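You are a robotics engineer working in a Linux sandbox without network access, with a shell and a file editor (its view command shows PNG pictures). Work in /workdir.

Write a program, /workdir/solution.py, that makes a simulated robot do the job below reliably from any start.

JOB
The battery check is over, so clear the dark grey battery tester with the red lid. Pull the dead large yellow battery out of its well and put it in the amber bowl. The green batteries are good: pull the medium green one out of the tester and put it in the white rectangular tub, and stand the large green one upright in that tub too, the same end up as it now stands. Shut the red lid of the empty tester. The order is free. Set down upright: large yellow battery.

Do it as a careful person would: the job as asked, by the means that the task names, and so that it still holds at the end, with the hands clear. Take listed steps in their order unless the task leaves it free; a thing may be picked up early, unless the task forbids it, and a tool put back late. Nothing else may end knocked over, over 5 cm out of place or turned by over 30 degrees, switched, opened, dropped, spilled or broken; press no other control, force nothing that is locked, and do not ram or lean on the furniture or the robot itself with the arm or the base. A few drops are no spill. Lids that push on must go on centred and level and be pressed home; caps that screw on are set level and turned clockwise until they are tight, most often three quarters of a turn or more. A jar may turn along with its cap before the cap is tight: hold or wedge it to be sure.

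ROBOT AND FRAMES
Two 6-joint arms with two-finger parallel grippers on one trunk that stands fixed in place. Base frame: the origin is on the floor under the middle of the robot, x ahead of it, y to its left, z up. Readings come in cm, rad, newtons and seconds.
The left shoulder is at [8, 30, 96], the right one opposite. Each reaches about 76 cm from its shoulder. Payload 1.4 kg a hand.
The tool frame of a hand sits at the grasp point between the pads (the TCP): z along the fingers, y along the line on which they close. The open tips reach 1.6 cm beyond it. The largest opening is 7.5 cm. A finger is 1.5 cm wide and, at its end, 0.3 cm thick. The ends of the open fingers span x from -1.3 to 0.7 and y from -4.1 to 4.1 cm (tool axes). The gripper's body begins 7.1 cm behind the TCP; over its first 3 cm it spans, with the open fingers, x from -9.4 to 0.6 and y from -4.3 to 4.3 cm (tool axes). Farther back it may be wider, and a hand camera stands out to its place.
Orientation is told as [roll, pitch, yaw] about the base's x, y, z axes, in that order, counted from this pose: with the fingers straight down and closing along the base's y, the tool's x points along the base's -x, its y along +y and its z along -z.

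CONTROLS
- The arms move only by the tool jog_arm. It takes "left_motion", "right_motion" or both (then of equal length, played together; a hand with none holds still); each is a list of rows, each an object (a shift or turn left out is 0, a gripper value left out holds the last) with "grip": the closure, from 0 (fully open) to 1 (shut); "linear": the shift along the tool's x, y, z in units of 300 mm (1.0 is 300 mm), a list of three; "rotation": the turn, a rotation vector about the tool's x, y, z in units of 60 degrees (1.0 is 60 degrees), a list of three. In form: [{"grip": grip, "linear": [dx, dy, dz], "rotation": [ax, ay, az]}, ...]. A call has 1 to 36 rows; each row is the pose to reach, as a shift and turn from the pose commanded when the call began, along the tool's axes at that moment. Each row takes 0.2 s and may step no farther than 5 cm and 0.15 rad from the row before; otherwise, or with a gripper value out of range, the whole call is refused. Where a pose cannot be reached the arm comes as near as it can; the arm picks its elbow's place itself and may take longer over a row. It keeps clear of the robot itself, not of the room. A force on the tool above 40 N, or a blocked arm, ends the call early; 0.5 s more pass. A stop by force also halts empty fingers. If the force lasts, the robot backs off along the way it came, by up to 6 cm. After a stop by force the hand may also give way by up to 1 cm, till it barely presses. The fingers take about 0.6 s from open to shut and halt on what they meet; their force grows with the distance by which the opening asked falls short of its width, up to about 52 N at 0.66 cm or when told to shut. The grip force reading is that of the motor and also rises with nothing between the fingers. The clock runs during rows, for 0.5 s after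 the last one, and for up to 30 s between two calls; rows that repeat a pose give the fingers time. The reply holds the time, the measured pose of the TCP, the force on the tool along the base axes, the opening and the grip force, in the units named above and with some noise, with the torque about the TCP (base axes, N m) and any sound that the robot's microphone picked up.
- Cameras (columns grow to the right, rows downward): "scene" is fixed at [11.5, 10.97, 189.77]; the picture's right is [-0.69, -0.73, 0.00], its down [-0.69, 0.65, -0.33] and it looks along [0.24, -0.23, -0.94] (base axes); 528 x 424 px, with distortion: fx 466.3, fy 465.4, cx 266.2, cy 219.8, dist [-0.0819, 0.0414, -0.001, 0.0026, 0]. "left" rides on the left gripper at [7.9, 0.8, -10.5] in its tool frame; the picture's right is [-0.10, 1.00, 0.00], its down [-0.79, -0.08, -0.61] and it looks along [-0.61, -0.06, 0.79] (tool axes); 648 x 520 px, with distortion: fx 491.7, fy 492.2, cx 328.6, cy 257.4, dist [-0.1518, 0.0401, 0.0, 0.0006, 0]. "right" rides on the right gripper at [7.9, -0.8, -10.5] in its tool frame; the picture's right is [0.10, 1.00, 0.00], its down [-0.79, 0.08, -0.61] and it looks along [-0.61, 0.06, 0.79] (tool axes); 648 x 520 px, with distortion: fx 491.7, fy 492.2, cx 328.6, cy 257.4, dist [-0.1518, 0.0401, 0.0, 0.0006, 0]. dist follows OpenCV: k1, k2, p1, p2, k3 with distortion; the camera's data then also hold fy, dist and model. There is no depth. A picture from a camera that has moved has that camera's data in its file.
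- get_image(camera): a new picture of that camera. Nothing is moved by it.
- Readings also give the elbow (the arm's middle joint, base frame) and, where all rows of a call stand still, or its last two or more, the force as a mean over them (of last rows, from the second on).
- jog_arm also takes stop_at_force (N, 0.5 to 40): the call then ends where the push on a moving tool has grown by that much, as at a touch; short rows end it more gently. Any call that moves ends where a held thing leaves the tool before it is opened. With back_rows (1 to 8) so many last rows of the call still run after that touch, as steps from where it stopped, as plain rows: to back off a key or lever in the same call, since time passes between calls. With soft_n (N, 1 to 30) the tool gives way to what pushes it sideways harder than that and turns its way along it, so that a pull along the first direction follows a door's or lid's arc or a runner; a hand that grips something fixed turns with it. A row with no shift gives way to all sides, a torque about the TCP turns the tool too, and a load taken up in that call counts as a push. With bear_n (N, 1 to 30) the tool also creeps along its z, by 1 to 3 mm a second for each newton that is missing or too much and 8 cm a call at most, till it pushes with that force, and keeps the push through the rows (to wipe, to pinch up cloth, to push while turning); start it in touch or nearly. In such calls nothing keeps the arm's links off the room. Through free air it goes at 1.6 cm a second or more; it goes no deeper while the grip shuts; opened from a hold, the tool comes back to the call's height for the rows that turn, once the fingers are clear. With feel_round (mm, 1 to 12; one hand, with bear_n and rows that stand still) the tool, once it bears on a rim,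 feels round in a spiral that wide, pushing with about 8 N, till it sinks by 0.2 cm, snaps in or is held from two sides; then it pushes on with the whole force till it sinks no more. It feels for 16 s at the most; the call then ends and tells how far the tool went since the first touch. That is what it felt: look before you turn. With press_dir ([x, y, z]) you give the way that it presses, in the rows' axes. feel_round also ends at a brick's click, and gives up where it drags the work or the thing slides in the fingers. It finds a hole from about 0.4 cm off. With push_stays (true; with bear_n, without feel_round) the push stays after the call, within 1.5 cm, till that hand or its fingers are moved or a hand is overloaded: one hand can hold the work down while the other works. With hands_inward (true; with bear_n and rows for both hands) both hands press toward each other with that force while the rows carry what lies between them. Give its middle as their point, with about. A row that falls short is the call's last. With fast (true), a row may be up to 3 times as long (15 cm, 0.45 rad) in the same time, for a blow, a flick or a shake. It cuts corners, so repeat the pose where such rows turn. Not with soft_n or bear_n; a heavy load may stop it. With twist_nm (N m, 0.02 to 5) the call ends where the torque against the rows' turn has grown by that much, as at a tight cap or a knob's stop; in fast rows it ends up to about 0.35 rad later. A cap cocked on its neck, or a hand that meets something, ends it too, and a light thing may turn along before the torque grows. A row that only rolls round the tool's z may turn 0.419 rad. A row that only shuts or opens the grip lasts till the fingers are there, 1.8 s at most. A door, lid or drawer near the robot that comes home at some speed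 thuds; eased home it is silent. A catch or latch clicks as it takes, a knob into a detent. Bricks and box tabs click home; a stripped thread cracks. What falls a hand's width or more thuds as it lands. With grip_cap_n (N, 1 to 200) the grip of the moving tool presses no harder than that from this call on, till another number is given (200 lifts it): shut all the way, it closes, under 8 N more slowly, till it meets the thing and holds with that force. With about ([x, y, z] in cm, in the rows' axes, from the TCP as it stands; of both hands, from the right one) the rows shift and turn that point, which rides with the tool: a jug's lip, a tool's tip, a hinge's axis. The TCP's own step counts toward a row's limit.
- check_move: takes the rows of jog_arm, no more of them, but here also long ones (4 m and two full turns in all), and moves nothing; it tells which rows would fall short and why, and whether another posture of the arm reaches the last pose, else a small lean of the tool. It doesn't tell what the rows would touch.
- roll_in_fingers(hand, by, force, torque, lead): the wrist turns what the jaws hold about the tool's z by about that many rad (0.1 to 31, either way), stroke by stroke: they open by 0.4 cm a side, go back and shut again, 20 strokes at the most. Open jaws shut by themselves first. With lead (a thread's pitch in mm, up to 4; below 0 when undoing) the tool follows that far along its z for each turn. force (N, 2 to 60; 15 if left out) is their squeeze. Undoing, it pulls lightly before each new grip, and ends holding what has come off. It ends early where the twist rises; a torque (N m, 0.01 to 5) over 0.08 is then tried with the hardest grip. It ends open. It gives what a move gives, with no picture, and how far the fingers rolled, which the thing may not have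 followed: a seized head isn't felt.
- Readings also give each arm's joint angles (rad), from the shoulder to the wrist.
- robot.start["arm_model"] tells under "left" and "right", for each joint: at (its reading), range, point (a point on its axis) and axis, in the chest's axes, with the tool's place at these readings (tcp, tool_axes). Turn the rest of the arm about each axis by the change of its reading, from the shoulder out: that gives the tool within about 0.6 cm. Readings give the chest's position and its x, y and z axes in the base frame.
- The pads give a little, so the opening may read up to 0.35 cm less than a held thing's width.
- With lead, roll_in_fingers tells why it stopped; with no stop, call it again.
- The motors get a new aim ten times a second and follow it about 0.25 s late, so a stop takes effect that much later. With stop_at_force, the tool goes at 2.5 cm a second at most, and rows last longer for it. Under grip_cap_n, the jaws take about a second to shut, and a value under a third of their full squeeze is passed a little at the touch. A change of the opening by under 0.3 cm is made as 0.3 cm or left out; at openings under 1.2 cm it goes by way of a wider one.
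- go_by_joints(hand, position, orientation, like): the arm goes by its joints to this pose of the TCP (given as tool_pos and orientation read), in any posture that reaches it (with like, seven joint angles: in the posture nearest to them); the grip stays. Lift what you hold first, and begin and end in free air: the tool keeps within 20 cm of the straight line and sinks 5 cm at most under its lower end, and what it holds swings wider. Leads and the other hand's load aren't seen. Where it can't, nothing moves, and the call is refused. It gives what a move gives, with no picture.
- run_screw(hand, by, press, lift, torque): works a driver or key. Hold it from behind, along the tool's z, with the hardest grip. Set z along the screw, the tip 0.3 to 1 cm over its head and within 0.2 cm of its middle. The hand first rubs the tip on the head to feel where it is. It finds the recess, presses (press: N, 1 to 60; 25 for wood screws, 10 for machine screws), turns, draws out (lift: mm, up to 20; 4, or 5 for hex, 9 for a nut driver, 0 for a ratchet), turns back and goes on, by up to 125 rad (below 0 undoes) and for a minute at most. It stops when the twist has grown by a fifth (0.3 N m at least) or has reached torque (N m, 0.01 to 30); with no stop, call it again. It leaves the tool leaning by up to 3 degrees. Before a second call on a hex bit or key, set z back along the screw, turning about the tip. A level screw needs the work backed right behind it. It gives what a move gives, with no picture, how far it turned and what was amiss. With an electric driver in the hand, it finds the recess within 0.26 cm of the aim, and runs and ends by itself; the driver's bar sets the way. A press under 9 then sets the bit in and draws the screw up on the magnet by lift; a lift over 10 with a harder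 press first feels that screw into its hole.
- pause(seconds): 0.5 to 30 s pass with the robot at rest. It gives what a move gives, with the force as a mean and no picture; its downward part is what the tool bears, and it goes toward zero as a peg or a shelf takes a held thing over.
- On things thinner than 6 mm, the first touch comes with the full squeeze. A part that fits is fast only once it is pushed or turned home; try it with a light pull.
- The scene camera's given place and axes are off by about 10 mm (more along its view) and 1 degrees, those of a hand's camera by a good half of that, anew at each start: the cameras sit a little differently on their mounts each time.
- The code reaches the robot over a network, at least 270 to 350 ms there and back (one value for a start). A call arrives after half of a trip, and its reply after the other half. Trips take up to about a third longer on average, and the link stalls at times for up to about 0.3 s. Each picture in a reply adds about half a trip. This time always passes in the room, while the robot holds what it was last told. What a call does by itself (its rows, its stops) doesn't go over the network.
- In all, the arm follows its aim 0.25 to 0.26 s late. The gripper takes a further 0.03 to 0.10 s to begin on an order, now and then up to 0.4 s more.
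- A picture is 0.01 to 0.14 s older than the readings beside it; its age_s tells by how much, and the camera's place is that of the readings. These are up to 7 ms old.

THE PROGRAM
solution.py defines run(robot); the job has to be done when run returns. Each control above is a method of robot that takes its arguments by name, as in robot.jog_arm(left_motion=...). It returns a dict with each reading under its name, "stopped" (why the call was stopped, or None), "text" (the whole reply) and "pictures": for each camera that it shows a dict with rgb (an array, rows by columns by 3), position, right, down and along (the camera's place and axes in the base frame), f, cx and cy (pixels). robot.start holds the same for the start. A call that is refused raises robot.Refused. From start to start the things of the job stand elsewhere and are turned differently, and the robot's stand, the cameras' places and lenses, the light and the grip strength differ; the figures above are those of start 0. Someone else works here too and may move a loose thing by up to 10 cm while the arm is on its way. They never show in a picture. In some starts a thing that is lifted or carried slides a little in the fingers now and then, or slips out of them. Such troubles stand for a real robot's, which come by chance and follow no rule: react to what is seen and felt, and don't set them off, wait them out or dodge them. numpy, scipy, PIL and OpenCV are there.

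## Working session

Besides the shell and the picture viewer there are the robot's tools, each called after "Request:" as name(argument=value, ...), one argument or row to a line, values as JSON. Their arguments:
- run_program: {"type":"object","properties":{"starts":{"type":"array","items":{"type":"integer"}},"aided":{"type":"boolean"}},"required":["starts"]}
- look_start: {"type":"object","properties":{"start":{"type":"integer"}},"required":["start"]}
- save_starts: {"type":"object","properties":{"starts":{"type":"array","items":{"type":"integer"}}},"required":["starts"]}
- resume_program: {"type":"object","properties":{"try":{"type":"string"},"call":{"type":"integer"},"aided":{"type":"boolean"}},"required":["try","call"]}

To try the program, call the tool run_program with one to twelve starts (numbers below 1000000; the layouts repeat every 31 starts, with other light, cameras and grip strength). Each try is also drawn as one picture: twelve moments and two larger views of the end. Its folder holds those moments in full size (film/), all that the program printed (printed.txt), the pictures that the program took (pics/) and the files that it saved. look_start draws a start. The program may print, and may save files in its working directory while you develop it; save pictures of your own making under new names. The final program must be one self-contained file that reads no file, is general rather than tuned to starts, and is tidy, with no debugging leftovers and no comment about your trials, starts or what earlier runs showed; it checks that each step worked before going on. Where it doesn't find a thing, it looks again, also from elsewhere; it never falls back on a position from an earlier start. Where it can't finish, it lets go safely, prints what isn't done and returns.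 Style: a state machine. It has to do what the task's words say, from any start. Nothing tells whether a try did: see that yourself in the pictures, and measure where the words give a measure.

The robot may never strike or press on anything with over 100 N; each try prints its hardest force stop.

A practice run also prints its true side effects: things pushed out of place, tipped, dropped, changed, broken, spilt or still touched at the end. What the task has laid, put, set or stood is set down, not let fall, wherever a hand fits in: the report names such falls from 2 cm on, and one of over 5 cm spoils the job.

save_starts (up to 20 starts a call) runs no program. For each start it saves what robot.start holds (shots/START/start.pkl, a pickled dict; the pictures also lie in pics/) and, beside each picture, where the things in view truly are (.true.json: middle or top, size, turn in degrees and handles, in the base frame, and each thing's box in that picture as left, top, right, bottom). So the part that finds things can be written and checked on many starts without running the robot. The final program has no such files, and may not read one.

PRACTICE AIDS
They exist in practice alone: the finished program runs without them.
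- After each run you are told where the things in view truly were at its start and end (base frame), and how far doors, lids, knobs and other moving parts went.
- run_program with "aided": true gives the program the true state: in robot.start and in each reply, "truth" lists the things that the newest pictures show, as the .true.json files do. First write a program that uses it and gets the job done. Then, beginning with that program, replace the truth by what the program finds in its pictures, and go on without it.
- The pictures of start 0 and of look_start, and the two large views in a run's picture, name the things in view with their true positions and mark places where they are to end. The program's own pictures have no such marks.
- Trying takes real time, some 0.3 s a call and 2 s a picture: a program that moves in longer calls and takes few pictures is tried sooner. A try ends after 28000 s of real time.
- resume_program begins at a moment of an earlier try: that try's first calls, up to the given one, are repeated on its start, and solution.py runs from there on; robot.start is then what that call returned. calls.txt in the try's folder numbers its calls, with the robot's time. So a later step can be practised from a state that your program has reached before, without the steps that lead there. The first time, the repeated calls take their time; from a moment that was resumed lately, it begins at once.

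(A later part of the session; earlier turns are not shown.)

```bash
cd /workdir && ls && cat mk.sh && wc -l src/* && cat src/10_geometry.py src/20_arm.py
```

```text
__pycache__
dev
hm.py
mk.sh
mont.py
ov.py
pics
runs
shots
solution.py
src
start0
summ.py
v
zoom.py
#!/bin/sh
# usage: mk.sh [final | extra files...]
cd /workdir
if [ "$1" = final ]; then cat src/[0-9]*.py > solution.py
else cat src/[0-9]*.py "$@" dev/spy.py > solution.py; fi
python3 -m py_compile solution.py && wc -l solution.py
  115 src/10_geometry.py
  242 src/20_arm.py
  306 src/30_vision.py
  282 src/40_things.py
  281 src/50_scene.py
  300 src/60_plan.py
  420 src/70_job.py
 1946 total
"""Clear the battery tester: sort the three batteries and shut the lid.

The scene camera maps the counter. The hand cameras find the batteries, guide the
grasps and check every step. Lengths are in cm, angles in rad, all in the base frame.
"""
from collections import Counter, namedtuple
from contextlib import suppress
from copy import copy
from itertools import product

import cv2
import numpy as np
from scipy.ndimage import map_coordinates
from scipy.optimize import least_squares
from scipy.spatial.transform import Rotation

UP = np.array([0.0, 0.0, 1.0])
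FINGERS_DOWN = np.diag([-1.0, 1.0, -1.0])
COUNTER = 91.4
FULL_OPENING = 7.5
DEG = np.pi / 180


class Setback(Exception):
    """A step did not work as planned."""


# ---------------------------------------------------------------- geometry

def rot(vector):
    return cv2.Rodrigues(np.array(vector, float))[0]


def rotvec(matrix):
    return Rotation.from_matrix(matrix).as_rotvec()


def norm(vector):
    return np.linalg.norm(vector, axis=-1)


def unit(vector):
    return vector / (norm(vector)[..., None] + 1e-12)


def wrap(angle):
    return (angle + np.pi) % (2 * np.pi) - np.pi


def heading(yaw):
    return np.array([np.cos(yaw), np.sin(yaw), 0.0])


def bearing(vector):
    return np.arctan2(vector[1], vector[0])


def between(start, end):
    """The shortest turn, as a rotation vector, from one direction to another."""
    normal = np.cross(start, end)
    return unit(normal) * np.arctan2(norm(normal), start @ end)


def without(vector, direction):
    return vector - (vector @ direction) * direction


def tool_axes(yaw, tilt):
    """Axes of a tool whose fingers lean by tilt from straight down toward the heading yaw."""
    return rot(yaw * UP) @ rot([0, -tilt, 0]) @ FINGERS_DOWN


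def ahead(axes):
    """The level direction in which the fingers of a tool point."""
    return heading(bearing(axes[:, 2]))


class Pose(namedtuple("Pose", "p R")):
    """A place and its axes."""

    def __matmul__(self, other):
        return Pose(self.p + self.R @ other.p, self.R @ other.R)

    def inverse(self):
        return Pose(-self.R.T @ self.p, self.R.T)

    def outer(self, points):
        return np.asarray(points, float) @ self.R.T + self.p

    def inner(self, points):
        return (np.asarray(points, float) - self.p) @ self.R

    def shifted(self, by):
        return Pose(self.p + by, self.R)

    def turned(self, by, pivot):
        turn = rot(by)
        return Pose(pivot + turn @ (self.p - pivot), turn @ self.R)

    def toward(self, other, share):
        return Pose(self.p + share * (other.p - self.p), self.R @ rot(share * rotvec(self.R.T @ other.R)))

    def steps_to(self, other, shift, turn):
        """Evenly spaced poses up to the other one, less than this shift and this turn apart."""
        count = 1 + int(max(norm(other.p - self.p) / shift, norm(rotvec(self.R.T @ other.R)) / turn))
        return [self.toward(other, step / count) for step in range(1, count + 1)]


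ORIGIN = Pose(np.zeros(3), np.eye(3))


def level(place, yaw=0.0):
    return Pose(np.array(place, float), rot(yaw * UP))


# ---------------------------------------------------------------- arms

class Arm:
    """Kinematics of one arm, built from the robot's own arm model."""

    def __init__(self, model, chest):
        real = norm(np.array(model["axis"])) > 0.5
        self.at = np.array(model["at"])[real]
        self.range = np.array(model["range"])[real]
        self.points = np.array(model["point"])[real] + chest
        self.axes = unit(np.array(model["axis"])[real])
        self.tool = Pose(np.array(model["tcp"]) + chest, rot(rotvec(np.array(model["tool_axes"]).T)))
        base, shoulder, elbow, forearm, hand, roll = self.points
        wrist = hand + self.axes[4] * ((roll - hand) @ self.axes[4])
        self.base, self.wrist = base, self.tool.inner(wrist)
        self.shoulder = norm((shoulder - base)[:2]), shoulder[2]
        self.links = norm(np.diff([shoulder, elbow, forearm, wrist], axis=0))
        self.zero = self.angles(self.tool)[0]
        self.signs = np.array([np.sign(wrap(self.angles(self.forward(self.at + step))[0] - self.zero) @ step)
                               for step in 0.01 * np.eye(6)])

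    def angles(self, pose):
        upper, fore, last = self.links
        wrist = pose.outer(self.wrist)
        swing = bearing(wrist - self.base)
        out, fingers = heading(swing), pose.R[:, 2]
        pitch = np.arctan2(fingers[2], fingers @ out)
        side = np.arcsin(np.clip(fingers[1] * out[0] - fingers[0] * out[1], -1, 1))
        far = (wrist - self.base) @ out - self.shoulder[0] - last * np.cos(pitch)
        high = wrist[2] - self.shoulder[1] - last * np.sin(pitch)
        span = np.hypot(far, high)
        bend = np.arccos(np.clip((span ** 2 - upper ** 2 - fore ** 2) / (2 * upper * fore), -1, 1))
        lift = np.arctan2(high, far) + np.arctan2(fore * np.sin(bend), upper + fore * np.cos(bend))
        across = np.cos(pitch) * UP - np.sin(pitch) * out
        roll = np.arctan2(across @ pose.R[:, 1], -across @ pose.R[:, 0])
        return np.array([swing, lift, bend, pitch - lift + bend, side, roll]), upper + fore - span

    def inverse(self, pose):
        """Joint angles for a pose, and the reach that is left over."""
        angles, spare = self.angles(pose)
        return self.at + self.signs * wrap(angles - self.zero), spare

    def forearm(self, pose):
        """Points from the elbow to the wrist."""
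        swing, lift, bend = self.angles(pose)[0][:3]
        elbow = np.r_[self.base[:2], self.shoulder[1]] + self.shoulder[0] * heading(swing)
        elbow += self.links[0] * (np.cos(lift) * heading(swing) + np.sin(lift) * UP)
        joint = elbow + self.links[1] * (np.cos(lift - bend) * heading(swing) + np.sin(lift - bend) * UP)
        return np.vstack([np.linspace(elbow, joint, 7), pose.outer(self.wrist)])

    def chain(self, joints):
        """How each link has moved from where the model has it."""
        links = [ORIGIN]
        for point, axis, turn in zip(self.points, self.axes, joints - self.at):
            links.append(links[-1] @ ORIGIN.turned(axis * turn, point))
        return links[1:]

    def forward(self, joints):
        return self.chain(joints)[-1] @ self.tool

    def skeleton(self, joints):
        return np.array([link.outer(point) for link, point in zip(self.chain(joints), self.points)])


class Hand:
    """One hand. Its poses are true ones: the readings with the measured errors taken out."""

    FRICTION = np.array([0.004, 0.010, 0.007, 0.006, 0.005, 0.005])
    STIFFNESS = np.array([8000, 8000, 8000, 1200, 1200, 1200])
    ERRORS = np.array([0.01, 0.01, 0.01, 0.05, 0.03, 0.05, 2.5, 2.5, 0.4])

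    def __init__(self, robot, side):
        self.robot, self.side, self.reply = robot, side, robot.start
        self.arm = Arm(robot.start["arm_model"][side], np.array(robot.start["chest position"]))
        self.told_mount = self.read_pose().inverse() @ camera_pose(robot.start["pictures"][side])
        self.mount = self.told_mount
        self.offsets, self.shift, self.sag = np.zeros(6), np.zeros(3), np.zeros(6)
        self.calibrated = self.heard_click = False
        self.resync()

    def read_pose(self):
        axes = Rotation.from_euler("xyz", self.reply[self.side + "_orientation"]).as_matrix()
        return Pose(np.array(self.reply[self.side + "_tool_pos"], float), axes @ FINGERS_DOWN)

    def resync(self):
        """Take the pose that is read as the one commanded, as after a call that ended early."""
        self.command = self.read_pose()
        self.joints, self.drag = self.arm.inverse(self.command)[0], np.zeros(6)

    def true(self, joints):
        return self.arm.forward(joints + self.offsets).shifted(self.shift)

    @property
    def pose(self):
        return self.true(self.arm.inverse(self.read_pose())[0])

    @property
    def goal(self):
        return self.true(self.joints)

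    @property
    def width(self):
        return self.reply[self.side + "_width"]

    @property
    def squeeze(self):
        return self.reply[self.side + "_finger_force"]

    def body(self):
        """Centres and radii of spheres that cover the arm and the hand."""
        pose = self.pose
        bones = self.arm.skeleton(self.solve(pose)[0] + self.offsets) + self.shift
        bones = np.insert(bones, 5, 1.9 * bones[4] - 0.9 * pose.outer(self.arm.wrist), 0)
        spheres = [(point, 4.6) for ends in zip(bones, bones[1:]) for point in np.linspace(*ends, 7)]
        return spheres + [(pose.outer(sphere[:3]), sphere[3] + 0.6) for sphere in hand_spheres(self.width)]

    def solve(self, pose):
        """Joint readings for a pose, and how far inside the arm's range it lies (cm)."""
        joints, spare = self.arm.inverse(pose.shifted(-self.shift))
        joints = joints - self.offsets
        room = min((joints - self.arm.range[:, 0]).min(), (self.arm.range[:, 1] - joints).min())
        return joints, min(spare, 20 * room)

    def margin(self, *poses):
        return min(self.solve(pose)[1] for pose in poses)

    def radial(self, point):
        return bearing(point - self.arm.base)

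    def distance(self, point):
        return norm((point - self.arm.base)[:2])

    def within_reach(self, pose):
        """The pose, as far as is needed tilted forward if it is steep, else drawn toward the arm's base."""
        out, options = heading(self.radial(pose.p)), [pose]
        while self.margin(pose) < 1 and len(options) < 20:
            steep = pose.R[:, 2] @ out < 0.6
            pose = pose.turned(3 * DEG * np.cross(out, UP), pose.p) if steep else pose.shifted(-out)
            options.append(pose)
        return options[np.argmax([self.margin(option) - 0.03 * count for count, option in enumerate(options)])]

    def play(self, path, opening=None):
        """Run through joint goals, leading each by the friction that it has to overcome."""
        aims = [self.command]
        for joints in path:
            self.drag = np.clip(self.drag + joints - self.joints, -self.FRICTION, self.FRICTION)
            self.joints = joints
            led = np.clip(joints + self.sag + self.drag, *(self.arm.range + [0.03, -0.03]).T)
            aims += aims[-1].steps_to(self.arm.forward(led), 4.7, 0.14)
        grip = {} if opening is None else {"grip": 1 - opening / FULL_OPENING}
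        for first in range(1, len(aims), 36):
            steps = [self.command.inverse() @ aim for aim in aims[first:first + 36]]
            rows = [{"linear": list(step.p / 30), "rotation": list(rotvec(step.R) / (60 * DEG)), **grip}
                    for step in steps]
            try:
                self.reply = self.robot.jog_arm(**{self.side + "_motion": rows})
            except self.robot.Refused as refusal:
                self.resync()
                raise Setback(f"a move was refused: {refusal}")
            self.command = aims[first + len(rows) - 1]
            self.heard_click |= "click" in self.reply["text"]
            if self.reply["stopped"] or "out of reach" in self.reply["text"]:
                self.resync()
                raise Setback(f"the {self.side} arm stopped: {self.reply['stopped'] or 'out of reach'}")

    def move(self, *poses, pace=2.0, opening=None):
        """Go in straight lines through the poses, by pace cm a row."""
        way = [self.goal]
        for pose in poses:
            way += way[-1].steps_to(pose, pace, 0.04 * pace)
        if self.margin(way[-1]) < 0 or self.margin(*way[1:]) < -2:
            raise Setback(f"a pose is beyond the {self.side} arm")
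        self.play([self.solve(pose)[0] for pose in way[1:]], opening)

    def swing(self, pose, opening=None, pace=2.5):
        """Go to a pose by the joints, in free air."""
        joints, start = self.solve(pose)[0], self.goal
        rows = int(2 + max(norm(pose.p - start.p) / pace, np.abs(joints - self.joints).max() / 0.06,
                           norm(rotvec(start.R.T @ pose.R)) / 0.08))
        self.play(list(np.linspace(self.joints, joints, rows + 1)[1:]), opening)

    def settle(self, within=0.15):
        """Take out what friction and load leave between the goal and the pose. Gives whether the way was free."""
        before = self.sag
        for _ in range(4):
            if norm(self.pose.p - self.goal.p) < within:
                break
            error = self.joints - self.arm.inverse(self.read_pose())[0]
            self.sag = np.clip(self.sag + 0.8 * error, -0.06, 0.06)
            self.play([self.joints])
        free = norm(self.pose.p - self.goal.p) < 0.7
        self.sag = self.sag if free else before
        return free

    def grip(self, opening):
        self.play([self.joints] * 3, opening)

    def touch_down(self, most):
        """Go down in short steps until the hand no longer follows. Gives whether it met something."""
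        for _ in range(int(most / 0.7)):
            high = self.pose.p[2]
            self.move(self.goal.shifted(-0.7 * UP), pace=0.35)
            if high - self.pose.p[2] < 0.25 and self.pose.p[2] - self.goal.p[2] > 0.9:
                return True
        return False

    def press(self, force):
        """Come down softly on what is just below, bear on it with this force and ease off. Gives whether it was met.

        Each joint is led by what it will yield, so that the fingertips do not slide.
        The robot may end a hard push early, which does no harm.
        """
        start, rest = self.goal, self.joints
        levers = np.array([self.true(rest + step).p[2] - start.p[2] for step in 1e-4 * np.eye(6)]) / 1e-4
        yields = levers / self.STIFFNESS
        light = 3 / (levers @ yields)
        self.play([rest - now * yields for now in np.linspace(0, light, 7)[1:]])
        met = self.pose.p[2] > start.p[2] - 2.2
        if met:
            rising = np.linspace(light, force, 1 + len(self.goal.steps_to(self.true(rest - force * yields), 4.2, 0.125)))
            with suppress(Setback):
                self.play([rest - now * yields for now in np.r_[rising[1:], force, rising[::-1]]])
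        return met

    def look(self):
        picture = self.robot.get_image(camera=self.side)["pictures"][self.side]
        joints = self.arm.inverse(camera_pose(picture) @ self.told_mount.inverse())[0]
        return HandView(picture, self, joints)

    def calibrate(self, view, seen, known):
        """Find the errors of the readings from a thing that was seen at one pose and stands at another."""
        from_tool = view.tool.inverse() @ seen

        def misfit(errors):
            now = self.arm.forward(view.joints + errors[:6]).shifted(errors[6:]) @ from_tool
            return np.r_[(now.p - known.p) / 0.1, rotvec(now.R @ known.R.T) / [0.005, 0.005, 0.03],
                         errors / self.ERRORS]

        errors = least_squares(misfit, np.zeros(9)).x
        self.offsets, self.shift, self.calibrated = errors[:6], errors[6:], True
```

```bash
cd /workdir && cat src/60_plan.py
```

```text
# ---------------------------------------------------------------- planning

Grasp = namedtuple("Grasp", "cost hand axes kind opening push", defaults=[None])
Spot = namedtuple("Spot", "cost point is_home")
Way = namedtuple("Way", "cost axes axis")
Place = namedtuple("Place", "cost spot way")


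def hand_spheres(opening):
    """Spheres (x, y, z, radius in the tool frame) that cover the fingers, the gripper and its camera."""
    half = opening / 2
    finger = np.array([[0.2, half + 0.1, 1.3, 0.4], [0.1, half + 0.3, -1, 0.6], [-1.5, half + 0.3, -1, 0.6],
                       [-0.3, half + 0.8, -3, 1.0], [-0.6, half + 1.2, -5, 1.3], [-4, half + 1.2, -5, 1.3],
                       [-1.4, 3, -9, 2.1], [-7.4, 3, -9, 2.1]])
    return np.vstack([finger, finger * [1, -1, 1, 1], [[8.6, 0, -11.4, 2.2], [4, 0, -11.5, 1.2]]])


def attitudes(sides, rolls):
    """Axes of a tool that works straight ahead of its arm, from these angles of the wrist, each with its cost."""
    return [(0.8 * abs(side) + 0.3 * abs(roll) + 1.5 * abs(tilt - 35 * DEG),
             tool_axes(0, tilt) @ rot([side, 0, 0]) @ rot(roll * UP))
            for tilt, side, roll in product(np.arange(0, 66, 5) * DEG, np.array(sides) * DEG, np.array(rolls) * DEG)]


def by_cost(options):
    return sorted(options, key=lambda option: option.cost)


def gripped(held, kind):
    """A battery's pose in the tool frame once the closing fingers have centred it and turned it square."""
    axis = held.R[:, 2]
    square = axis * ([0, 1, 0] if kind == "ends" else [1, 0, 1])
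    return Pose(held.p * [1, 0, 1], rot(between(axis, square)) @ held.R)


def standing_tilt(axis):
    """The tilt of the tool at which this axis, given in the tool frame, points straight up."""
    return np.arctan2(-axis[0], -axis[2])


class Planner:
    """Chooses a grasp, the spot where the battery is set down, and the way there.

    A battery on its end is taken by its "top". A fallen one that lies across the arm is taken by its "neck" with
    the wrist rolled over, so that it can be turned upright. Otherwise it is taken by its "side" or its "ends" and
    laid down anew, or the fingertips "rake" it out into the open first.
    """

    TILTS = np.arange(30, 69, 2.5) * DEG
    TURNS = np.array([0, -10, 10, -20, 20, -30, 30, -40, 40]) * DEG
    DEPTH, SHORT, PAD, RAKE = 1.5, 0.3, 0.85, 4.5
    CARRY_HEIGHT, RELAY_COST, HOPELESS = 6.2, 3, 30

    def __init__(self, hands, scene):
        self.hands, self.scene, self.tried = hands, scene, []
        self.attitudes = attitudes(range(-40, 41, 10), range(-108, 109, 12))
        self.rakes = attitudes((-20, 0, 20), range(-90, 91, 30))

    def rooms(self, hand, stops, cell, held=None):
        """The room that the arm, with the battery if it is held, has at each (pose, opening)."""
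        points = []
        for pose, opening in stops:
            spheres = hand_spheres(opening)
            if held:
                spheres = np.vstack([spheres, np.c_[held.outer(cell.rims), np.zeros(len(cell.rims))]])
            points.append(np.vstack([pose.outer(spheres[:, :3]), hand.arm.forearm(pose)]))
        points, forearm = np.array(points), (0, len(points[0]) - len(spheres))
        over_floor = points[..., 2] - self.scene.floor_at(points) + np.pad(2 * (spheres[:, 2] > -4), forearm)
        radii = np.pad(spheres[:, 3], forearm, constant_values=3.5)
        return (np.minimum(self.scene.room(points, cell), over_floor) - radii).min(1)

    def cost(self, hand, stops, cell):
        margin = hand.margin(*[pose for pose, _ in stops])
        if margin < 0.4:
            return np.inf
        room = self.rooms(hand, stops, cell).min()
        return 0.5 * max(0, 2.5 - margin) + 2 * max(0, 1 - room) + 10 * max(0, -room)

    # ---- taking hold

    def tip_room(self, cell, grasp):
        """How far behind the axis of a fallen battery the TCP has to stay for the fingertips to clear the floor."""
        dip = np.abs(grasp.axes[2]) @ [0.65, grasp.opening / 2 + 0.27, 1.6]
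        height = cell.height(cell.pose) + (grasp.kind == "neck") * self.DEPTH * cell.pose.R[2, 2]
        return max(self.PAD, (dip + 0.25 - height) / -grasp.axes[2, 2])

    def approach(self, cell, grasp):
        """Poses to pause just before the battery, and to grip it."""
        axes, middle = grasp.axes, cell.pose.p
        if grasp.kind == "top":
            grip = Pose(middle + (cell.length / 2 - self.DEPTH) * UP - self.SHORT * ahead(axes), axes)
            walled = max(self.scene.tub.depth(middle), self.scene.bowl.depth(middle)) > 0
            return grip.shifted(2 * walled * UP - 3.6 * ahead(axes)), grip
        if grasp.kind == "rake":
            tip = middle - (cell.radius - 0.8) * grasp.push + (cell.radius - 1 + 0.65 * abs(axes[2, 0])) * UP
            grip = Pose(tip - 1.6 * axes[:, 2], axes)
            return grip.shifted(3 * UP), grip
        point = cell.pose.outer((grasp.kind == "neck") * (cell.length / 2 - self.DEPTH) * UP)
        grip = Pose(point - self.tip_room(cell, grasp) * axes[:, 2], axes)
        return grip.shifted(without(1.5 * UP, axes[:, 1]) - 2 * axes[:, 2]), grip

    def outlook(self, cell, grasp):
        """The pose from which the hand has a look at the battery before it goes near."""
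        out = heading(grasp.hand.radial(cell.pose.p))
        tilt = np.arctan2(grasp.axes[:, 2] @ out, -grasp.axes[2, 2])
        axes = rot(np.clip(tilt - 42 * DEG, -15 * DEG, 14 * DEG) * np.cross(UP, out)) @ grasp.axes
        look = Pose(cell.pose.p - axes @ [-2.5, 0, 11.5], axes)
        return look.shifted(max(0, COUNTER + 9 - look.p[2]) * UP)

    def rate(self, cell, grasp):
        """The grasp with the cost of its reach and room added. Nothing else may come between the closing fingers."""
        before, grip = self.approach(cell, grasp)
        if grasp.cost == np.inf or grasp.hand.margin(grip) < 0.4:
            return grasp._replace(cost=np.inf)
        stops = [(self.outlook(cell, grasp), grasp.opening), (before, grasp.opening)]
        if grasp.kind == "rake":
            stops += [(grip.shifted(far * grasp.push), 0) for far in (1.5, self.RAKE)]
        else:
            shut = cell.span(grasp.kind)
            stops += [(before.toward(grip, 0.5), grasp.opening), (grip, grasp.opening),
                      (grip, (grasp.opening + shut) / 2), (grip.shifted(3 * UP), shut)]
        return grasp._replace(cost=grasp.cost + self.cost(grasp.hand, stops, cell))

    def well_cost(self, cell, yaw):
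        """The fingers pass best between two batteries when the neighbour lies a little farther off."""
        turn = wrap(yaw - bearing(self.scene.tester.pose.R[:, 0]))
        for other in self.scene.others(cell):
            if other.in_well:
                away = turn * np.sign(other.well[1] - cell.well[1]) / DEG
                return (away - 8) ** 2 / 400 if -16 < away < 30 else np.inf
        return (turn / DEG) ** 2 / 1500 if abs(turn) < 36 * DEG else np.inf

    def standing_grasps(self, cell, hand):
        """The best grasp at each tilt of the tool."""
        radial = hand.radial(cell.pose.p)
        crowded = cell.in_well or self.scene.room(cell.pose.outer(cell.rims[2::3]), cell).min() < 1.5
        opening = 2 * cell.radius + (0.8 if crowded else 2.6)
        costs = [0.8 * abs(turn) + (self.well_cost(cell, radial + turn) if cell.in_well else 0) for turn in self.TURNS]
        return [by_cost(self.rate(cell, Grasp(cost + abs(tilt - 45 * DEG), hand, tool_axes(radial + turn, tilt),
                                              "top", opening))
                        for turn, cost in zip(self.TURNS, costs))[0] for tilt in self.TILTS]

    def fallen_grasps(self, cell, hand):
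        """All ways to take or rake a fallen battery, not yet rated."""
        axis, facing, grasps = cell.pose.R[:, 2], rot(hand.radial(cell.pose.p) * UP), []
        detour = 3 * ramp(hand.distance(self.scene.home(cell).pose.p), 58, 68)
        for cost, axes in self.attitudes:
            axes = facing @ axes
            skew, tilt = np.arcsin(min(1, abs(axis @ axes[:, 1]))), standing_tilt(axis @ axes)
            cost += (6 if lies(cell.pose) else 1) * axes[2, 1] ** 2 + 6 * cell.upright + detour
            if skew > 78 * DEG:
                grasps.append(Grasp(cost + 1 + 30 * np.cos(skew) ** 2, hand, axes, "ends", FULL_OPENING))
            for dislike, gap in ((0, 1.6), (1.5, 0.8)) if skew < 28 * DEG else ():
                side = Grasp(cost + dislike + 8 * skew ** 2, hand, axes, "side",
                             (2 * cell.radius + 2 * np.sin(skew)) / np.cos(skew) + gap)
                grasps.append(side)
                if cell.upright and 25 * DEG < tilt < 78 * DEG and skew < 20 * DEG:
                    grasps.append(side._replace(kind="neck", cost=side.cost - 6 + 6 * max(0, tilt - 55 * DEG)))
        grasps = [grasp for grasp in grasps if self.tip_room(cell, grasp) < 1.25]
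        for push in (side * unit(np.cross(UP, axis)) for side in (-1, 1)):
            end = cell.pose.shifted(self.RAKE * push)
            cramping = 2 * max(0, 2 - self.scene.room(end.outer(cell.rims), cell).min())
            away = 0.5 * max(0, hand.distance(end.p) - 58)
            if self.scene.is_counter(end.p):
                grasps += [Grasp(6 + 5 * cell.upright + cost + cramping + away, hand, facing @ axes, "rake", 0, push)
                           for cost, axes in self.rakes]
        return grasps

    def with_sequel(self, cell, grasp):
        """A grasp by the top with the cost of setting the battery down added. To lay it, a flat grasp is best."""
        if cell.upright and not stands(cell.pose):
            return grasp._replace(cost=grasp.cost + 25 * max(0, -grasp.axes[2, 2] - 0.5))
        held = gripped(self.approach(cell, grasp)[1].inverse() @ cell.pose, grasp.kind)
        return grasp._replace(cost=grasp.cost + self.best_place(cell, grasp.hand, held, grasp.axes).cost)

    def plan(self, cell, present):
        """The cheapest grasp, or None. The present hand is liked better, and what has failed here before less."""
        failed = [grasp for place, grasp in self.tried if norm(place - cell.pose.p) < 1.5]

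        def dislike(grasp):
            alike = [0.7 + 2 * (np.trace(old.axes.T @ grasp.axes) > 2.93) for old in failed if old.kind == grasp.kind]
            return sum(alike) + 0.4 * (grasp.hand is not present)

        options, complete = ((self.standing_grasps, self.with_sequel) if on_end(cell.pose)
                             else (self.fallen_grasps, self.rate))
        best = Grasp(self.HOPELESS, None, None, None, None)
        for grasp in by_cost(grasp._replace(cost=grasp.cost + dislike(grasp))
                             for hand in self.hands for grasp in options(cell, hand)):
            if grasp.cost < best.cost:
                best = by_cost([best, complete(cell, grasp)])[0]
        return best if best.hand else None

    # ---- setting down

    def stance(self, cell, held, spot, way):
        """The tool's pose in which the held battery rests on the spot with its axis as the way has it."""
        axes = rot(between(way.axes @ held.R[:, 2], way.axis)) @ way.axes
        return Pose(spot.point + cell.height(Pose(spot.point, axes @ held.R)) * UP - axes @ held.p, axes)

    def place_cost(self, cell, hand, held, spot, way):
        down, opening = self.stance(cell, held, spot, way), cell.release_opening(held)
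        if hand.margin(down) < 0.4:
            return np.inf
        cost = self.cost(hand, [(down, opening), (hand.within_reach(down.shifted(5 * UP)), opening)], cell)
        if cell.upright and way.axis[2] < 0.8:
            neck_room = self.scene.room(spot.point + 4 * way.axis + 2 * UP, cell)
            cost += 6 * spot.is_home + 0.4 * max(0, hand.distance(spot.point) - 51) + max(0, 4 - neck_room)
        return cost

    def elbow_room(self, cell, point):
        gaps = [norm((other.pose.p - point)[:2]) for other in self.scene.others(cell)]
        return max(0, 7.5 - min(gaps, default=9)) ** 2 / 2

    def home_spots(self, cell, hand):
        """Spots in the battery's home. One that leaves room for another battery is liked better."""
        scene, home, spots = self.scene, self.scene.home(cell), []
        shared = any(other.home == cell.home and not scene.is_done(other) for other in scene.cells if other is not cell)
        for point in home.spots():
            off = home.pose.inner(point)
            cost = 0.6 * max(0, 6 - home.depth(point)) + 0.05 * norm(off[:2]) + self.elbow_room(cell, point)
            if shared:
                cost += max(0, 4 - abs(off[0])) - 0.08 * (point - home.pose.p) @ heading(hand.radial(point)) + 0.5
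            spots.append(Spot(cost, point, True))
        return spots

    def relay_spots(self, cell):
        """Free spots on the counter from which the hand on the home's side can take the battery on."""
        scene, spots = self.scene, []
        taker = min(self.hands, key=lambda hand: hand.distance(scene.home(cell).pose.p))
        for x, y in product(range(-21, 0, 3), range(-51, 52, 3)):
            point = np.r_[scene.tester.pose.p[:2] + [x, y], COUNTER]
            room = -max(thing.depth(point) for thing in (scene.tub, scene.bowl, scene.tester))
            if room > 3.5 and (x < -9 or abs(y) < 19) and scene.is_counter(point):
                cost = 0.4 * max(0, 7 - room) + 0.3 * max(0, taker.distance(point) - 54) + 0.02 * abs(y)
                spots.append(Spot(self.RELAY_COST + cost + self.elbow_room(cell, point), point, False))
        return spots

    def ways_down(self, cell, held, axes):
        """Ways for a tool straight ahead of its arm to stand the held battery, or else to lay it.

        It may be let go leaning a little. One that has yet to be stood up is laid across the arm.
        """
        axis, ways = unit(held.R[:, 2] * [1, 0, 1]), []
        for end in (1,) if cell.upright else (1, -1):
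            tilt = standing_tilt(end * axis)
            for lean, turn in product(np.array([0, 6, 12, 18, -8, -16]) * DEG, np.array([0, -20, 20, -40, 40]) * DEG):
                if 0 < tilt - lean < 70 * DEG and abs(held.R[1, 2]) < 0.5:
                    down = tool_axes(turn, tilt - lean)
                    ways.append(Way(0.8 * abs(turn) + 3 * bool(lean) + 12 * lean ** 2, down, down @ axis))
        for cost, down in () if ways and abs(axes[2] @ axis) > 0.9 else self.attitudes:
            laid = down @ held.R[:, 2]
            if abs(laid[2]) < 0.3:
                askew = abs(bearing(laid)) - 108 * DEG
                cost += 12 * laid[2] ** 2 + 4 * down[2, 1] ** 2 + cell.upright * (8 + 8 * askew ** 2)
                ways.append(Way(cost, down, laid))
        return by_cost(ways)

    def best_place(self, cell, hand, held, axes):
        """The cheapest spot and way to set down a battery that is held by a tool with these axes."""
        def best_of(spots, best):
            for spot in by_cost(spots):
                facing = rot(hand.radial(spot.point) * UP)
                for way in ways:
                    if spot.cost + way.cost >= best.cost:
                        break
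                    way = Way(way.cost, facing @ way.axes, facing @ way.axis)
                    if np.trace(axes.T @ way.axes) > -0.3:
                        cost = spot.cost + way.cost + self.place_cost(cell, hand, held, spot, way)
                        best = by_cost([best, Place(cost, spot, way)])[0]
            return best

        ways = self.ways_down(cell, held, axes)
        at_home = best_of(self.home_spots(cell, hand), Place(self.HOPELESS, None, None))
        return at_home if at_home.cost < self.RELAY_COST else best_of(self.relay_spots(cell), at_home)

    # ---- carrying

    def route(self, cell, hand, held, down):
        """Poses that take the held battery over its spot with most room, and no higher than is needed."""
        def at_height(pose, rise):
            for _ in range(2):
                lowest = (pose @ held).outer(cell.rims)[:, 2].min()
                pose = hand.within_reach(pose.shifted((COUNTER + self.CARRY_HEIGHT + rise - lowest) * UP))
            return pose

        start, routes = hand.goal, []
        risen = start.p[2] - at_height(start, 0).p[2]
        rises = [rise for rise in (0, 2.5, 5, 9) if rise > min(risen - 1.5, 4)]
        for rise, (back, bow) in product(rises, ((0, 0), (4, 0), (0, 6), (4, 6), (4, 12))):
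            first, last = at_height(start.shifted(-back * ahead(start.R)), rise), at_height(down, rise)
            middle = first.toward(last, 0.5)
            middle = at_height(middle.shifted(-bow * heading(hand.radial(middle.p))), rise)
            way = [first, middle, last, at_height(down, 0)]
            poses = [first] + [pose for a, b in zip(way, way[1:]) for pose in a.steps_to(b, 1.5, 0.2)][:-1]
            rooms = self.rooms(hand, [(pose, hand.width) for pose in poses], cell, held)
            cost = 0.5 * rise + 0.1 * (back + bow) + (np.maximum(0, 1.5 - rooms) ** 2).sum()
            routes.append((cost + 10 * max(0, -hand.margin(*poses)), way))
        return min(routes, key=lambda route: route[0])[1]
```

```bash
cd /workdir && sed -n 1,420p src/70_job.py
```

```text
# ---------------------------------------------------------------- the state machine

class Job:
    """Each state is a method that does its step, checks it and returns the next state."""

    CELL_TRIES, LID_TRIES, SETBACKS, SURE = 30, 6, 40, 0.7
    LID_FORCES = (14, 21, 27, 33, 38)

    def __init__(self, robot):
        self.hands = [Hand(robot, side) for side in ("left", "right")]
        self.scene = Scene(robot, self.hands)
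        self.cells, self.tester = self.scene.cells, self.scene.tester
        self.planner = Planner(self.hands, self.scene)
        self.hand = self.hands[0]
        self.cell = self.grasp = self.opening = self.place = self.held = None
        self.lid_shut, self.inspected, self.tries = False, [], Counter()

    def run(self):
        state, setbacks = self.survey, 0
        while state and setbacks < self.SETBACKS + 3:
            try:
                state = state()
            except (Setback, ArithmeticError, ValueError, self.scene.robot.Refused) as setback:
                print(f"{state.__name__}: {setback}")
                setbacks += 1
                state = self.recover if setbacks < self.SETBACKS else self.give_up
        left = [f"the {cell.name} is not set down in the {cell.home}"
                for cell in self.cells if not self.scene.is_done(cell)]
        left += [] if self.lid_shut else ["the lid is not shut"]
        print("Not done: " + "; ".join(left) if left else "The job is done.")

    # ---- moves that the states share

    def clear_of(self, hand, pose):
        """A pose drawn back from this one and high enough to travel at."""
        return hand.within_reach(pose.shifted(max(0, COUNTER + 15 - pose.p[2]) * UP - 3 * heading(hand.radial(pose.p))))

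    def withdraw(self, hand):
        """Lift the hand from among the things."""
        if hand.goal.p[2] < COUNTER + 9:
            hand.swing(hand.within_reach(hand.goal.shifted(5 * UP - 1.5 * ahead(hand.goal.R))), pace=1.0)
        if hand.goal.p[2] < COUNTER + 14:
            hand.swing(self.clear_of(hand, hand.goal), FULL_OPENING)

    def park(self, *hands):
        """Move hands out of the scene camera's view of the counter."""
        for hand in hands:
            yaw = np.sign(hand.arm.base[1]) * 35 * DEG
            rest = Pose(hand.arm.base * [1, 1, 0] + 24 * heading(yaw) + (COUNTER + 17) * UP, tool_axes(yaw, 30 * DEG))
            if norm(hand.goal.p - rest.p) > 2:
                self.withdraw(hand)
                hand.swing(rest)

    def take(self, hand):
        """Make this the working hand, with the other one out of its way."""
        self.park(*[other for other in self.hands if other is not hand])
        self.hand = hand

    def nearest_hand(self, place):
        return min(self.hands, key=lambda hand: hand.distance(place))

    def travel(self, pose):
        self.withdraw(self.hand)
        self.hand.swing(self.clear_of(self.hand, pose), FULL_OPENING)
        self.hand.swing(pose, pace=2.0)

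    def look_at(self, target, least_tilt, turn=0.0):
        """Bring the working hand to where its camera shows the target under the fingertips, as steeply as asked."""
        hand = self.hand
        self.withdraw(hand)
        for share, tilt in product((1, 0.7, 0.4, 0), np.arange(least_tilt, 56 * DEG, 2 * DEG)):
            axes = tool_axes(hand.radial(target) + share * turn, tilt)
            eye = (COUNTER + 15.5) * UP + axes @ hand.told_mount.p
            far = (eye[2] - target[2]) * np.tan(tilt + 20 * DEG + 6 * DEG * ramp(tilt, 25 * DEG, 40 * DEG))
            pose = Pose((target - eye - far * ahead(axes)) * [1, 1, 0] + (COUNTER + 15.5) * UP, axes)
            if hand.margin(pose) > 1.6 and (self.tester.pose is None or self.tester.depth(pose.p) < -3):
                hand.swing(pose, FULL_OPENING)
                return hand.look()
        raise Setback("there is no pose to look from")

    def holds(self):
        return -0.55 < self.hand.width - self.cell.span(self.grasp.kind) < (0.4 if self.grasp.kind == "ends" else 0.13)

    def shut(self):
        """Close the fingers. They are opened a little and closed again while the battery sticks askew."""
        hand = self.hand
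        hand.grip(0)
        for _ in range(3):
            if not self.holds() and self.cell.span(self.grasp.kind) < hand.width < FULL_OPENING - 0.5:
                hand.grip(hand.width + 0.4)
                hand.grip(0)
        if not self.holds():
            raise Setback(f"the fingers did not close on the {self.cell.name} alone")

    def see_held(self):
        """Update how the battery sits in the fingers. It may have swung round the pads."""
        if not self.holds():
            raise Setback(f"the {self.cell.name} is not in the fingers")
        view = self.hand.look()
        for swing in np.array([0, -20, 20, -40, 40]) * DEG:
            guess = view.tool @ self.held.turned([0, swing, 0], 0 * UP)
            pose, found = sight_cell(view, self.cell, guess, [0.7, 0.2, 0.7], [0.04, 0.15, 0.04], view.tool.R)
            if found > 0.45:
                self.held = view.tool.inverse() @ pose
                break

    # ---- states: getting to know the place

    def survey(self):
        """Map the counter. What the scene camera does not show is looked for with the hands."""
        scene, self.cell = self.scene, None
        self.park(*self.hands)
        scene.counter = scene.look()
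        missing = scene.survey(scene.counter, [scene.tester, scene.tub, scene.bowl])
        for side in (30, 0, -30):
            if missing:
                target = np.array([58, side, COUNTER])
                self.take(self.nearest_hand(target))
                missing = scene.survey(self.look_at(target, 42 * DEG), missing)
        for thing in scene.survey(scene.counter, missing, strictness=0.75):
            raise Setback(f"the {thing.NAME} was not found")
        return self.calibrate

    def calibrate(self):
        """Measure the errors of each hand against the tester."""
        scene = self.scene
        for hand in self.hands:
            if not hand.calibrated:
                self.take(hand)
                view = self.look_at(self.tester.pose.outer(Tester.MIDDLE), 40 * DEG)
                hand.grip(4.2)
                hand.mount, found = fit_mount(hand, [view, hand.look()])
                if found < 0.45:
                    raise Setback("the fingers were not found in the picture")
                view.place()
                seen, found = sight_tester(view, self.tester.model(self.cells), self.tester.pose, 200)
                score, now = scene.find(scene.look(), self.tester)
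                if found < 0.55 or (score > Tester.LEAST_SCORE and norm(now.p - self.tester.pose.p) > 1.5):
                    raise Setback("the tester is not where it was")
                hand.calibrate(view, seen, self.tester.pose)
                view.place()
                for cell in self.cells:
                    if cell.pose is None:
                        scene.spot(view, cell)
        return self.choose

    def choose(self):
        """Loose batteries come first, since they may stand in the way of those in the tester."""
        todo = [cell for cell in self.cells if not self.scene.is_done(cell) and self.tries[cell] < self.CELL_TRIES]
        self.cell = next((cell for cell in todo if cell.pose is None), None)
        if self.cell:
            return self.search
        self.cell = next((cell for cell in todo if cell.sure_of_ends < self.SURE), None)
        if self.cell:
            return self.examine
        if not todo:
            leave_lid = self.lid_shut or self.tries["lid"] >= self.LID_TRIES or any(cell.in_well for cell in self.cells)
            return self.inspect if leave_lid else self.check_lid
        loose = [cell for cell in todo if not cell.in_well][:1]
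        plans = [(cell, self.planner.plan(cell, self.hand)) for cell in loose or todo]
        self.cell, grasp = min(plans, key=lambda pair: pair[1].cost if pair[1] else np.inf)
        self.tries[self.cell] += 1 if grasp else 8
        if not grasp:
            raise Setback(f"no hand can take the {self.cell.name}")
        self.take(grasp.hand)
        self.grasp = grasp
        return self.aim

    def search(self):
        """Look where the scene camera shows the battery's colour, in its well, where it was last, and all round."""
        cell, scene = self.cell, self.scene
        self.tries[cell] += 1
        targets = scene.patches(cell)[:3] + [cell.last_place] * (cell.last_place is not None)
        targets += [self.tester.pose.p + [x, side * y, 0]
                    for x, y in ((-16, 8), (-10, 22), (3, 12)) for side in (-1, 1)]
        for target in targets:
            target = np.r_[target[:2], COUNTER + 2]
            hands = sorted(self.hands, key=lambda hand: hand.distance(target))
            for hand in hands if hands[1].distance(target) < 66 else hands[:1]:
                self.take(hand)
                view = self.look_at(target, 20 * DEG, (0, 25, -25)[self.tries[cell] % 3] * DEG)
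                if cell.well is not None and self.tester.depth(target) > -2:
                    scene.check_well(view, cell)
                scene.take_stock(view)
                if cell.pose is not None:
                    return self.choose
        self.tries[cell] += 8
        raise Setback(f"the {cell.name} was not found")

    def examine(self):
        """Look at a battery that was lost from the side, until it is clear which end is which."""
        cell = self.cell
        axis, tilt = cell.pose.R[:, 2], (45 if on_end(cell.pose) else 10) * DEG
        views = [(hand, turn) for hand in self.hands for turn in np.array([-45, -20, 0, 20, 45]) * DEG
                 if hand is self.hand or hand.distance(cell.pose.p) < 66]
        views.sort(key=lambda view: abs(heading(view[0].radial(cell.pose.p) + view[1]) @ axis)
                   + 0.4 * (view[0] is not self.hand) + 0.1 * abs(view[1]))
        for hand, turn in views[:5]:
            if cell.sure_of_ends < self.SURE:
                self.take(hand)
                if not self.scene.see_cell(self.look_at(cell.pose.p, tilt, turn), cell):
                    raise Setback(f"the {cell.name} is not where it was")
        cell.sure_of_ends = max(cell.sure_of_ends, self.SURE)
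        return self.choose

    # ---- states: moving a battery

    def aim(self):
        """Look at the battery from close by; plan anew if it is not where it was thought to be."""
        cell, planned = self.cell, self.cell.pose
        self.planner.tried.append((planned.p, self.grasp))
        self.travel(self.planner.outlook(cell, self.grasp))
        if not self.scene.see_cell(self.hand.look(), cell):
            raise Setback(f"the {cell.name} is not where it was")
        if has_moved(cell.pose, planned, 10 * DEG):
            self.planner.tried.pop()
            return self.choose
        self.opening = self.grasp.opening
        before = self.planner.approach(cell, self.grasp)[0]
        self.hand.move(self.hand.within_reach(before.shifted(UP - ahead(before.R))), opening=self.opening)
        return self.rake if self.grasp.kind == "rake" else self.reach

    def reach(self):
        """Line the fingers up just before the battery, then put them round it."""
        cell, hand, grasp = self.cell, self.hand, self.grasp
        before, grip = self.planner.approach(cell, grasp)
        for _ in range(4):
            hand.move(before, pace=0.6)
            hand.settle()
            planned = cell.pose
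            if not self.scene.see_cell(hand.look(), cell) or has_moved(cell.pose, planned, 25 * DEG):
                raise Setback(f"the {cell.name} has moved")
            before, grip = self.planner.approach(cell, grasp)
            off = without(hand.pose.p - before.p, unit(grip.p - before.p))
            if abs(off @ grasp.axes[:, 1]) < 0.2 and norm(off) < 0.45:
                break
        hand.move(grip, pace=0.5)
        if not hand.settle(0.25):
            raise Setback("something is in the way of the fingers")
        return self.close

    def rake(self):
        """Roll a fallen battery out into the open with the fingertips."""
        cell, hand, push = self.cell, self.hand, Planner.RAKE * self.grasp.push
        before, touch = self.planner.approach(cell, self.grasp)
        hand.move(before, pace=0.6)
        hand.settle()
        cell.lose(cell.pose.p + push / 2)
        hand.move(touch, touch.shifted(push), pace=0.3)
        return self.survey

    def close(self):
        """Grip the battery; the opening tells whether it is in the fingers."""
        held = gripped(self.hand.pose.inverse() @ self.cell.pose, self.grasp.kind)
        self.cell.handled = True
        self.shut()
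        self.held, self.cell.set_down, self.inspected = held, False, []
        return self.lift

    def lift(self):
        """Draw the battery straight up, and look at how it sits in the fingers."""
        cell, hand = self.cell, self.hand
        hand.move(hand.within_reach(hand.goal.shifted(3 * UP)), pace=0.5)
        hand.settle(0.4)
        self.see_held()
        cell.in_well = False
        return self.carry

    def carry(self):
        """Take the battery over its home, or over a spot from which it can be taken on better."""
        cell, hand, planner, home = self.cell, self.hand, self.planner, self.scene.home(self.cell)
        self.scene.follow(home)
        cost, spot, way = self.place = planner.best_place(cell, hand, self.held, hand.goal.R)
        if spot is None:
            raise Setback(f"there is no spot for the {cell.name}")
        hand.move(*planner.route(cell, hand, self.held, planner.stance(cell, self.held, spot, way)))
        hand.settle(0.4)
        self.see_held()
        if spot.is_home and self.scene.follow(home):
            raise Setback(f"the {home.NAME} has been moved")
        if planner.place_cost(cell, hand, self.held, spot, way) > cost + 3:
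            raise Setback(f"the {cell.name} has shifted in the fingers")
        return self.lower

    def lower(self):
        """Lower the battery until it rests on the floor of its spot."""
        hand, down = self.hand, self.planner.stance(self.cell, self.held, self.place.spot, self.place.way)
        hand.move(down.shifted(1.5 * UP), pace=1.0)
        hand.settle(0.25)
        if not hand.touch_down(5.6):
            raise Setback(f"the {self.cell.name} met no floor")
        if hand.pose.p[2] > down.p[2] + 2:
            raise Setback(f"the {self.cell.name} met something above the floor")
        return self.release

    def release(self):
        """Take the weight off the battery and open the fingers."""
        cell, hand = self.cell, self.hand
        pose = hand.pose @ self.held
        hand.move(hand.goal.shifted(0.5 * (hand.pose.p[2] - hand.goal.p[2]) * UP))
        self.opening = cell.release_opening(self.held)
        hand.grip(self.opening)
        cell.pose, cell.set_down, self.held = cell.released(pose), True, None
        return self.verify

    def verify(self):
        """Look whether the battery has stayed as it was set down."""
        cell = self.cell
        view = self.look_at(cell.pose.p, 32 * DEG)
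        if not self.scene.see_cell(view, cell):
            raise Setback(f"the {cell.name} did not stay as it was set down")
        return self.choose

    # ---- states: the lid

    def on_tab(self, angle, tilt, hook, above, far=6.17):
        """The pose in which the shut fingers lie on the lid's tab, far from the hinge, and reach on by hook."""
        tester = self.tester
        square = bearing(tester.pose.R[:, 0])
        axes = tool_axes(square + 0.6 * wrap(self.hand.radial(tester.pose.p) - square), tilt)
        return Pose(tester.pose.outer(tester.on_lid(angle, far)) - axes @ [0.65, 0, 1.6 - hook] + above * UP, axes)

    def steepest_tilt(self, angle, hook, above, least=45 * DEG):
        for tilt in np.arange(least, 90 * DEG, 3 * DEG):
            if self.hand.margin(self.on_tab(angle, tilt, hook, above)) > 1.2:
                return tilt
        raise Setback("the lid is out of reach")

    def check_lid(self):
        """Measure the lid's angle. Until the catch has taken it, the lid rests a little ajar."""
        tester = self.tester
        self.tries["lid"] += 1
        self.take(self.nearest_hand(tester.pose.p))
        self.scene.see_lid(self.look_at(tester.pose.outer(Tester.MIDDLE), 37 * DEG))
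        self.lid_shut = tester.lid < (8 if self.hand.heard_click else 1.5) * DEG
        self.hand.heard_click = False
        if self.lid_shut or self.tries["lid"] >= self.LID_TRIES:
            return self.choose
        return self.pull_lid if tester.lid > 12 * DEG else self.press_lid

    def pull_lid(self):
        """Hook the fingers over the tab and draw the lid down along its arc."""
        hand, tester = self.hand, self.tester
        tilt = self.steepest_tilt(tester.lid, 2.2, 2.5)
        low_tilt, bear = max(self.steepest_tilt(0, 1.8, 2), min(tilt, 55 * DEG)), 1.5 + self.tries["lid"]
        arc = [self.on_tab(share * Tester.LID_OPEN, low_tilt + share * (tilt - low_tilt), 1 + 1.2 * share,
                           -0.8 - (bear - 0.8) * share) for share in np.linspace(tester.lid / Tester.LID_OPEN, 0, 11)]
        over = self.on_tab(tester.lid, tilt, 2.2, 2.5)
        hand.swing(self.clear_of(hand, over.shifted(UP - 4 * ahead(over.R))), 0)
        hand.move(hand.within_reach(over.shifted(UP)), over, pace=1.0)
        hand.settle(0.3)
        tester.lid = Tester.LID_AJAR
        hand.move(*arc, pace=0.6)
        return self.check_lid if hand.heard_click else self.press_lid

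    def press_lid(self):
        """Line the fingertips up over the tab, then press harder and harder until the catch clicks."""
        hand, far = self.hand, 4.5 + 0.08 * self.tries["lid"]
        tilt = self.steepest_tilt(0, 0, 3, least=35 * DEG)
        over = self.on_tab(0, tilt, 0, 3, far)
        if norm(hand.goal.p - over.p) > 7:
            hand.swing(self.clear_of(hand, over), 0)
        hand.move(over, pace=1.0)
        hand.settle(0.25)
        self.scene.see_tester(hand.look())
        for force in self.LID_FORCES:
            hand.move(self.on_tab(0, tilt, 0, 1.6, far), pace=0.6)
            if not hand.settle(0.2) or not hand.press(force) or hand.heard_click:
                break
        return self.check_lid

    # ---- states: ending

    def inspect(self):
        """Look once more at all that was set down."""
        scene = self.scene
        self.park(*self.hands)
        scene.survey(scene.look(), [scene.tub, scene.bowl])
        for cell in self.cells:
            if scene.is_done(cell) and cell not in self.inspected:
                self.inspected.append(cell)
                self.take(self.nearest_hand(cell.pose.p))
                if not scene.see_cell(self.look_at(cell.pose.p, 32 * DEG), cell) or not scene.is_done(cell):
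                    raise Setback(f"the {cell.name} is no longer in its place")
        return self.finish

    def finish(self):
        self.park(*self.hands)

    def let_go(self):
        """Open the fingers. A battery that they still hold is first lowered onto what is under it."""
        cell, hand = self.cell, self.hand
        if self.held is not None:
            if self.holds():
                with suppress(Setback):
                    hand.touch_down(20)
                cell.set_down = True
            cell.lose((hand.pose @ self.held).p)
            self.held = None
        if cell and self.opening and hand.width < self.opening:
            hand.grip(self.opening)

    def recover(self):
        """Go on with a battery that is still held; otherwise get clear and take stock."""
        cell, hand = self.cell, self.hand
        if self.held is not None:
            hand.grip(0)
            self.tries[cell] += 2
            if self.holds() and self.tries[cell] < self.CELL_TRIES:
                return self.lift
        self.let_go()
        return self.survey

    def give_up(self):
        self.let_go()
        return self.finish


def run(robot):
    Job(robot).run()
```

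```bash
cd /workdir && sed -n 421,900p src/70_job.py
```

```text
(no output)
```

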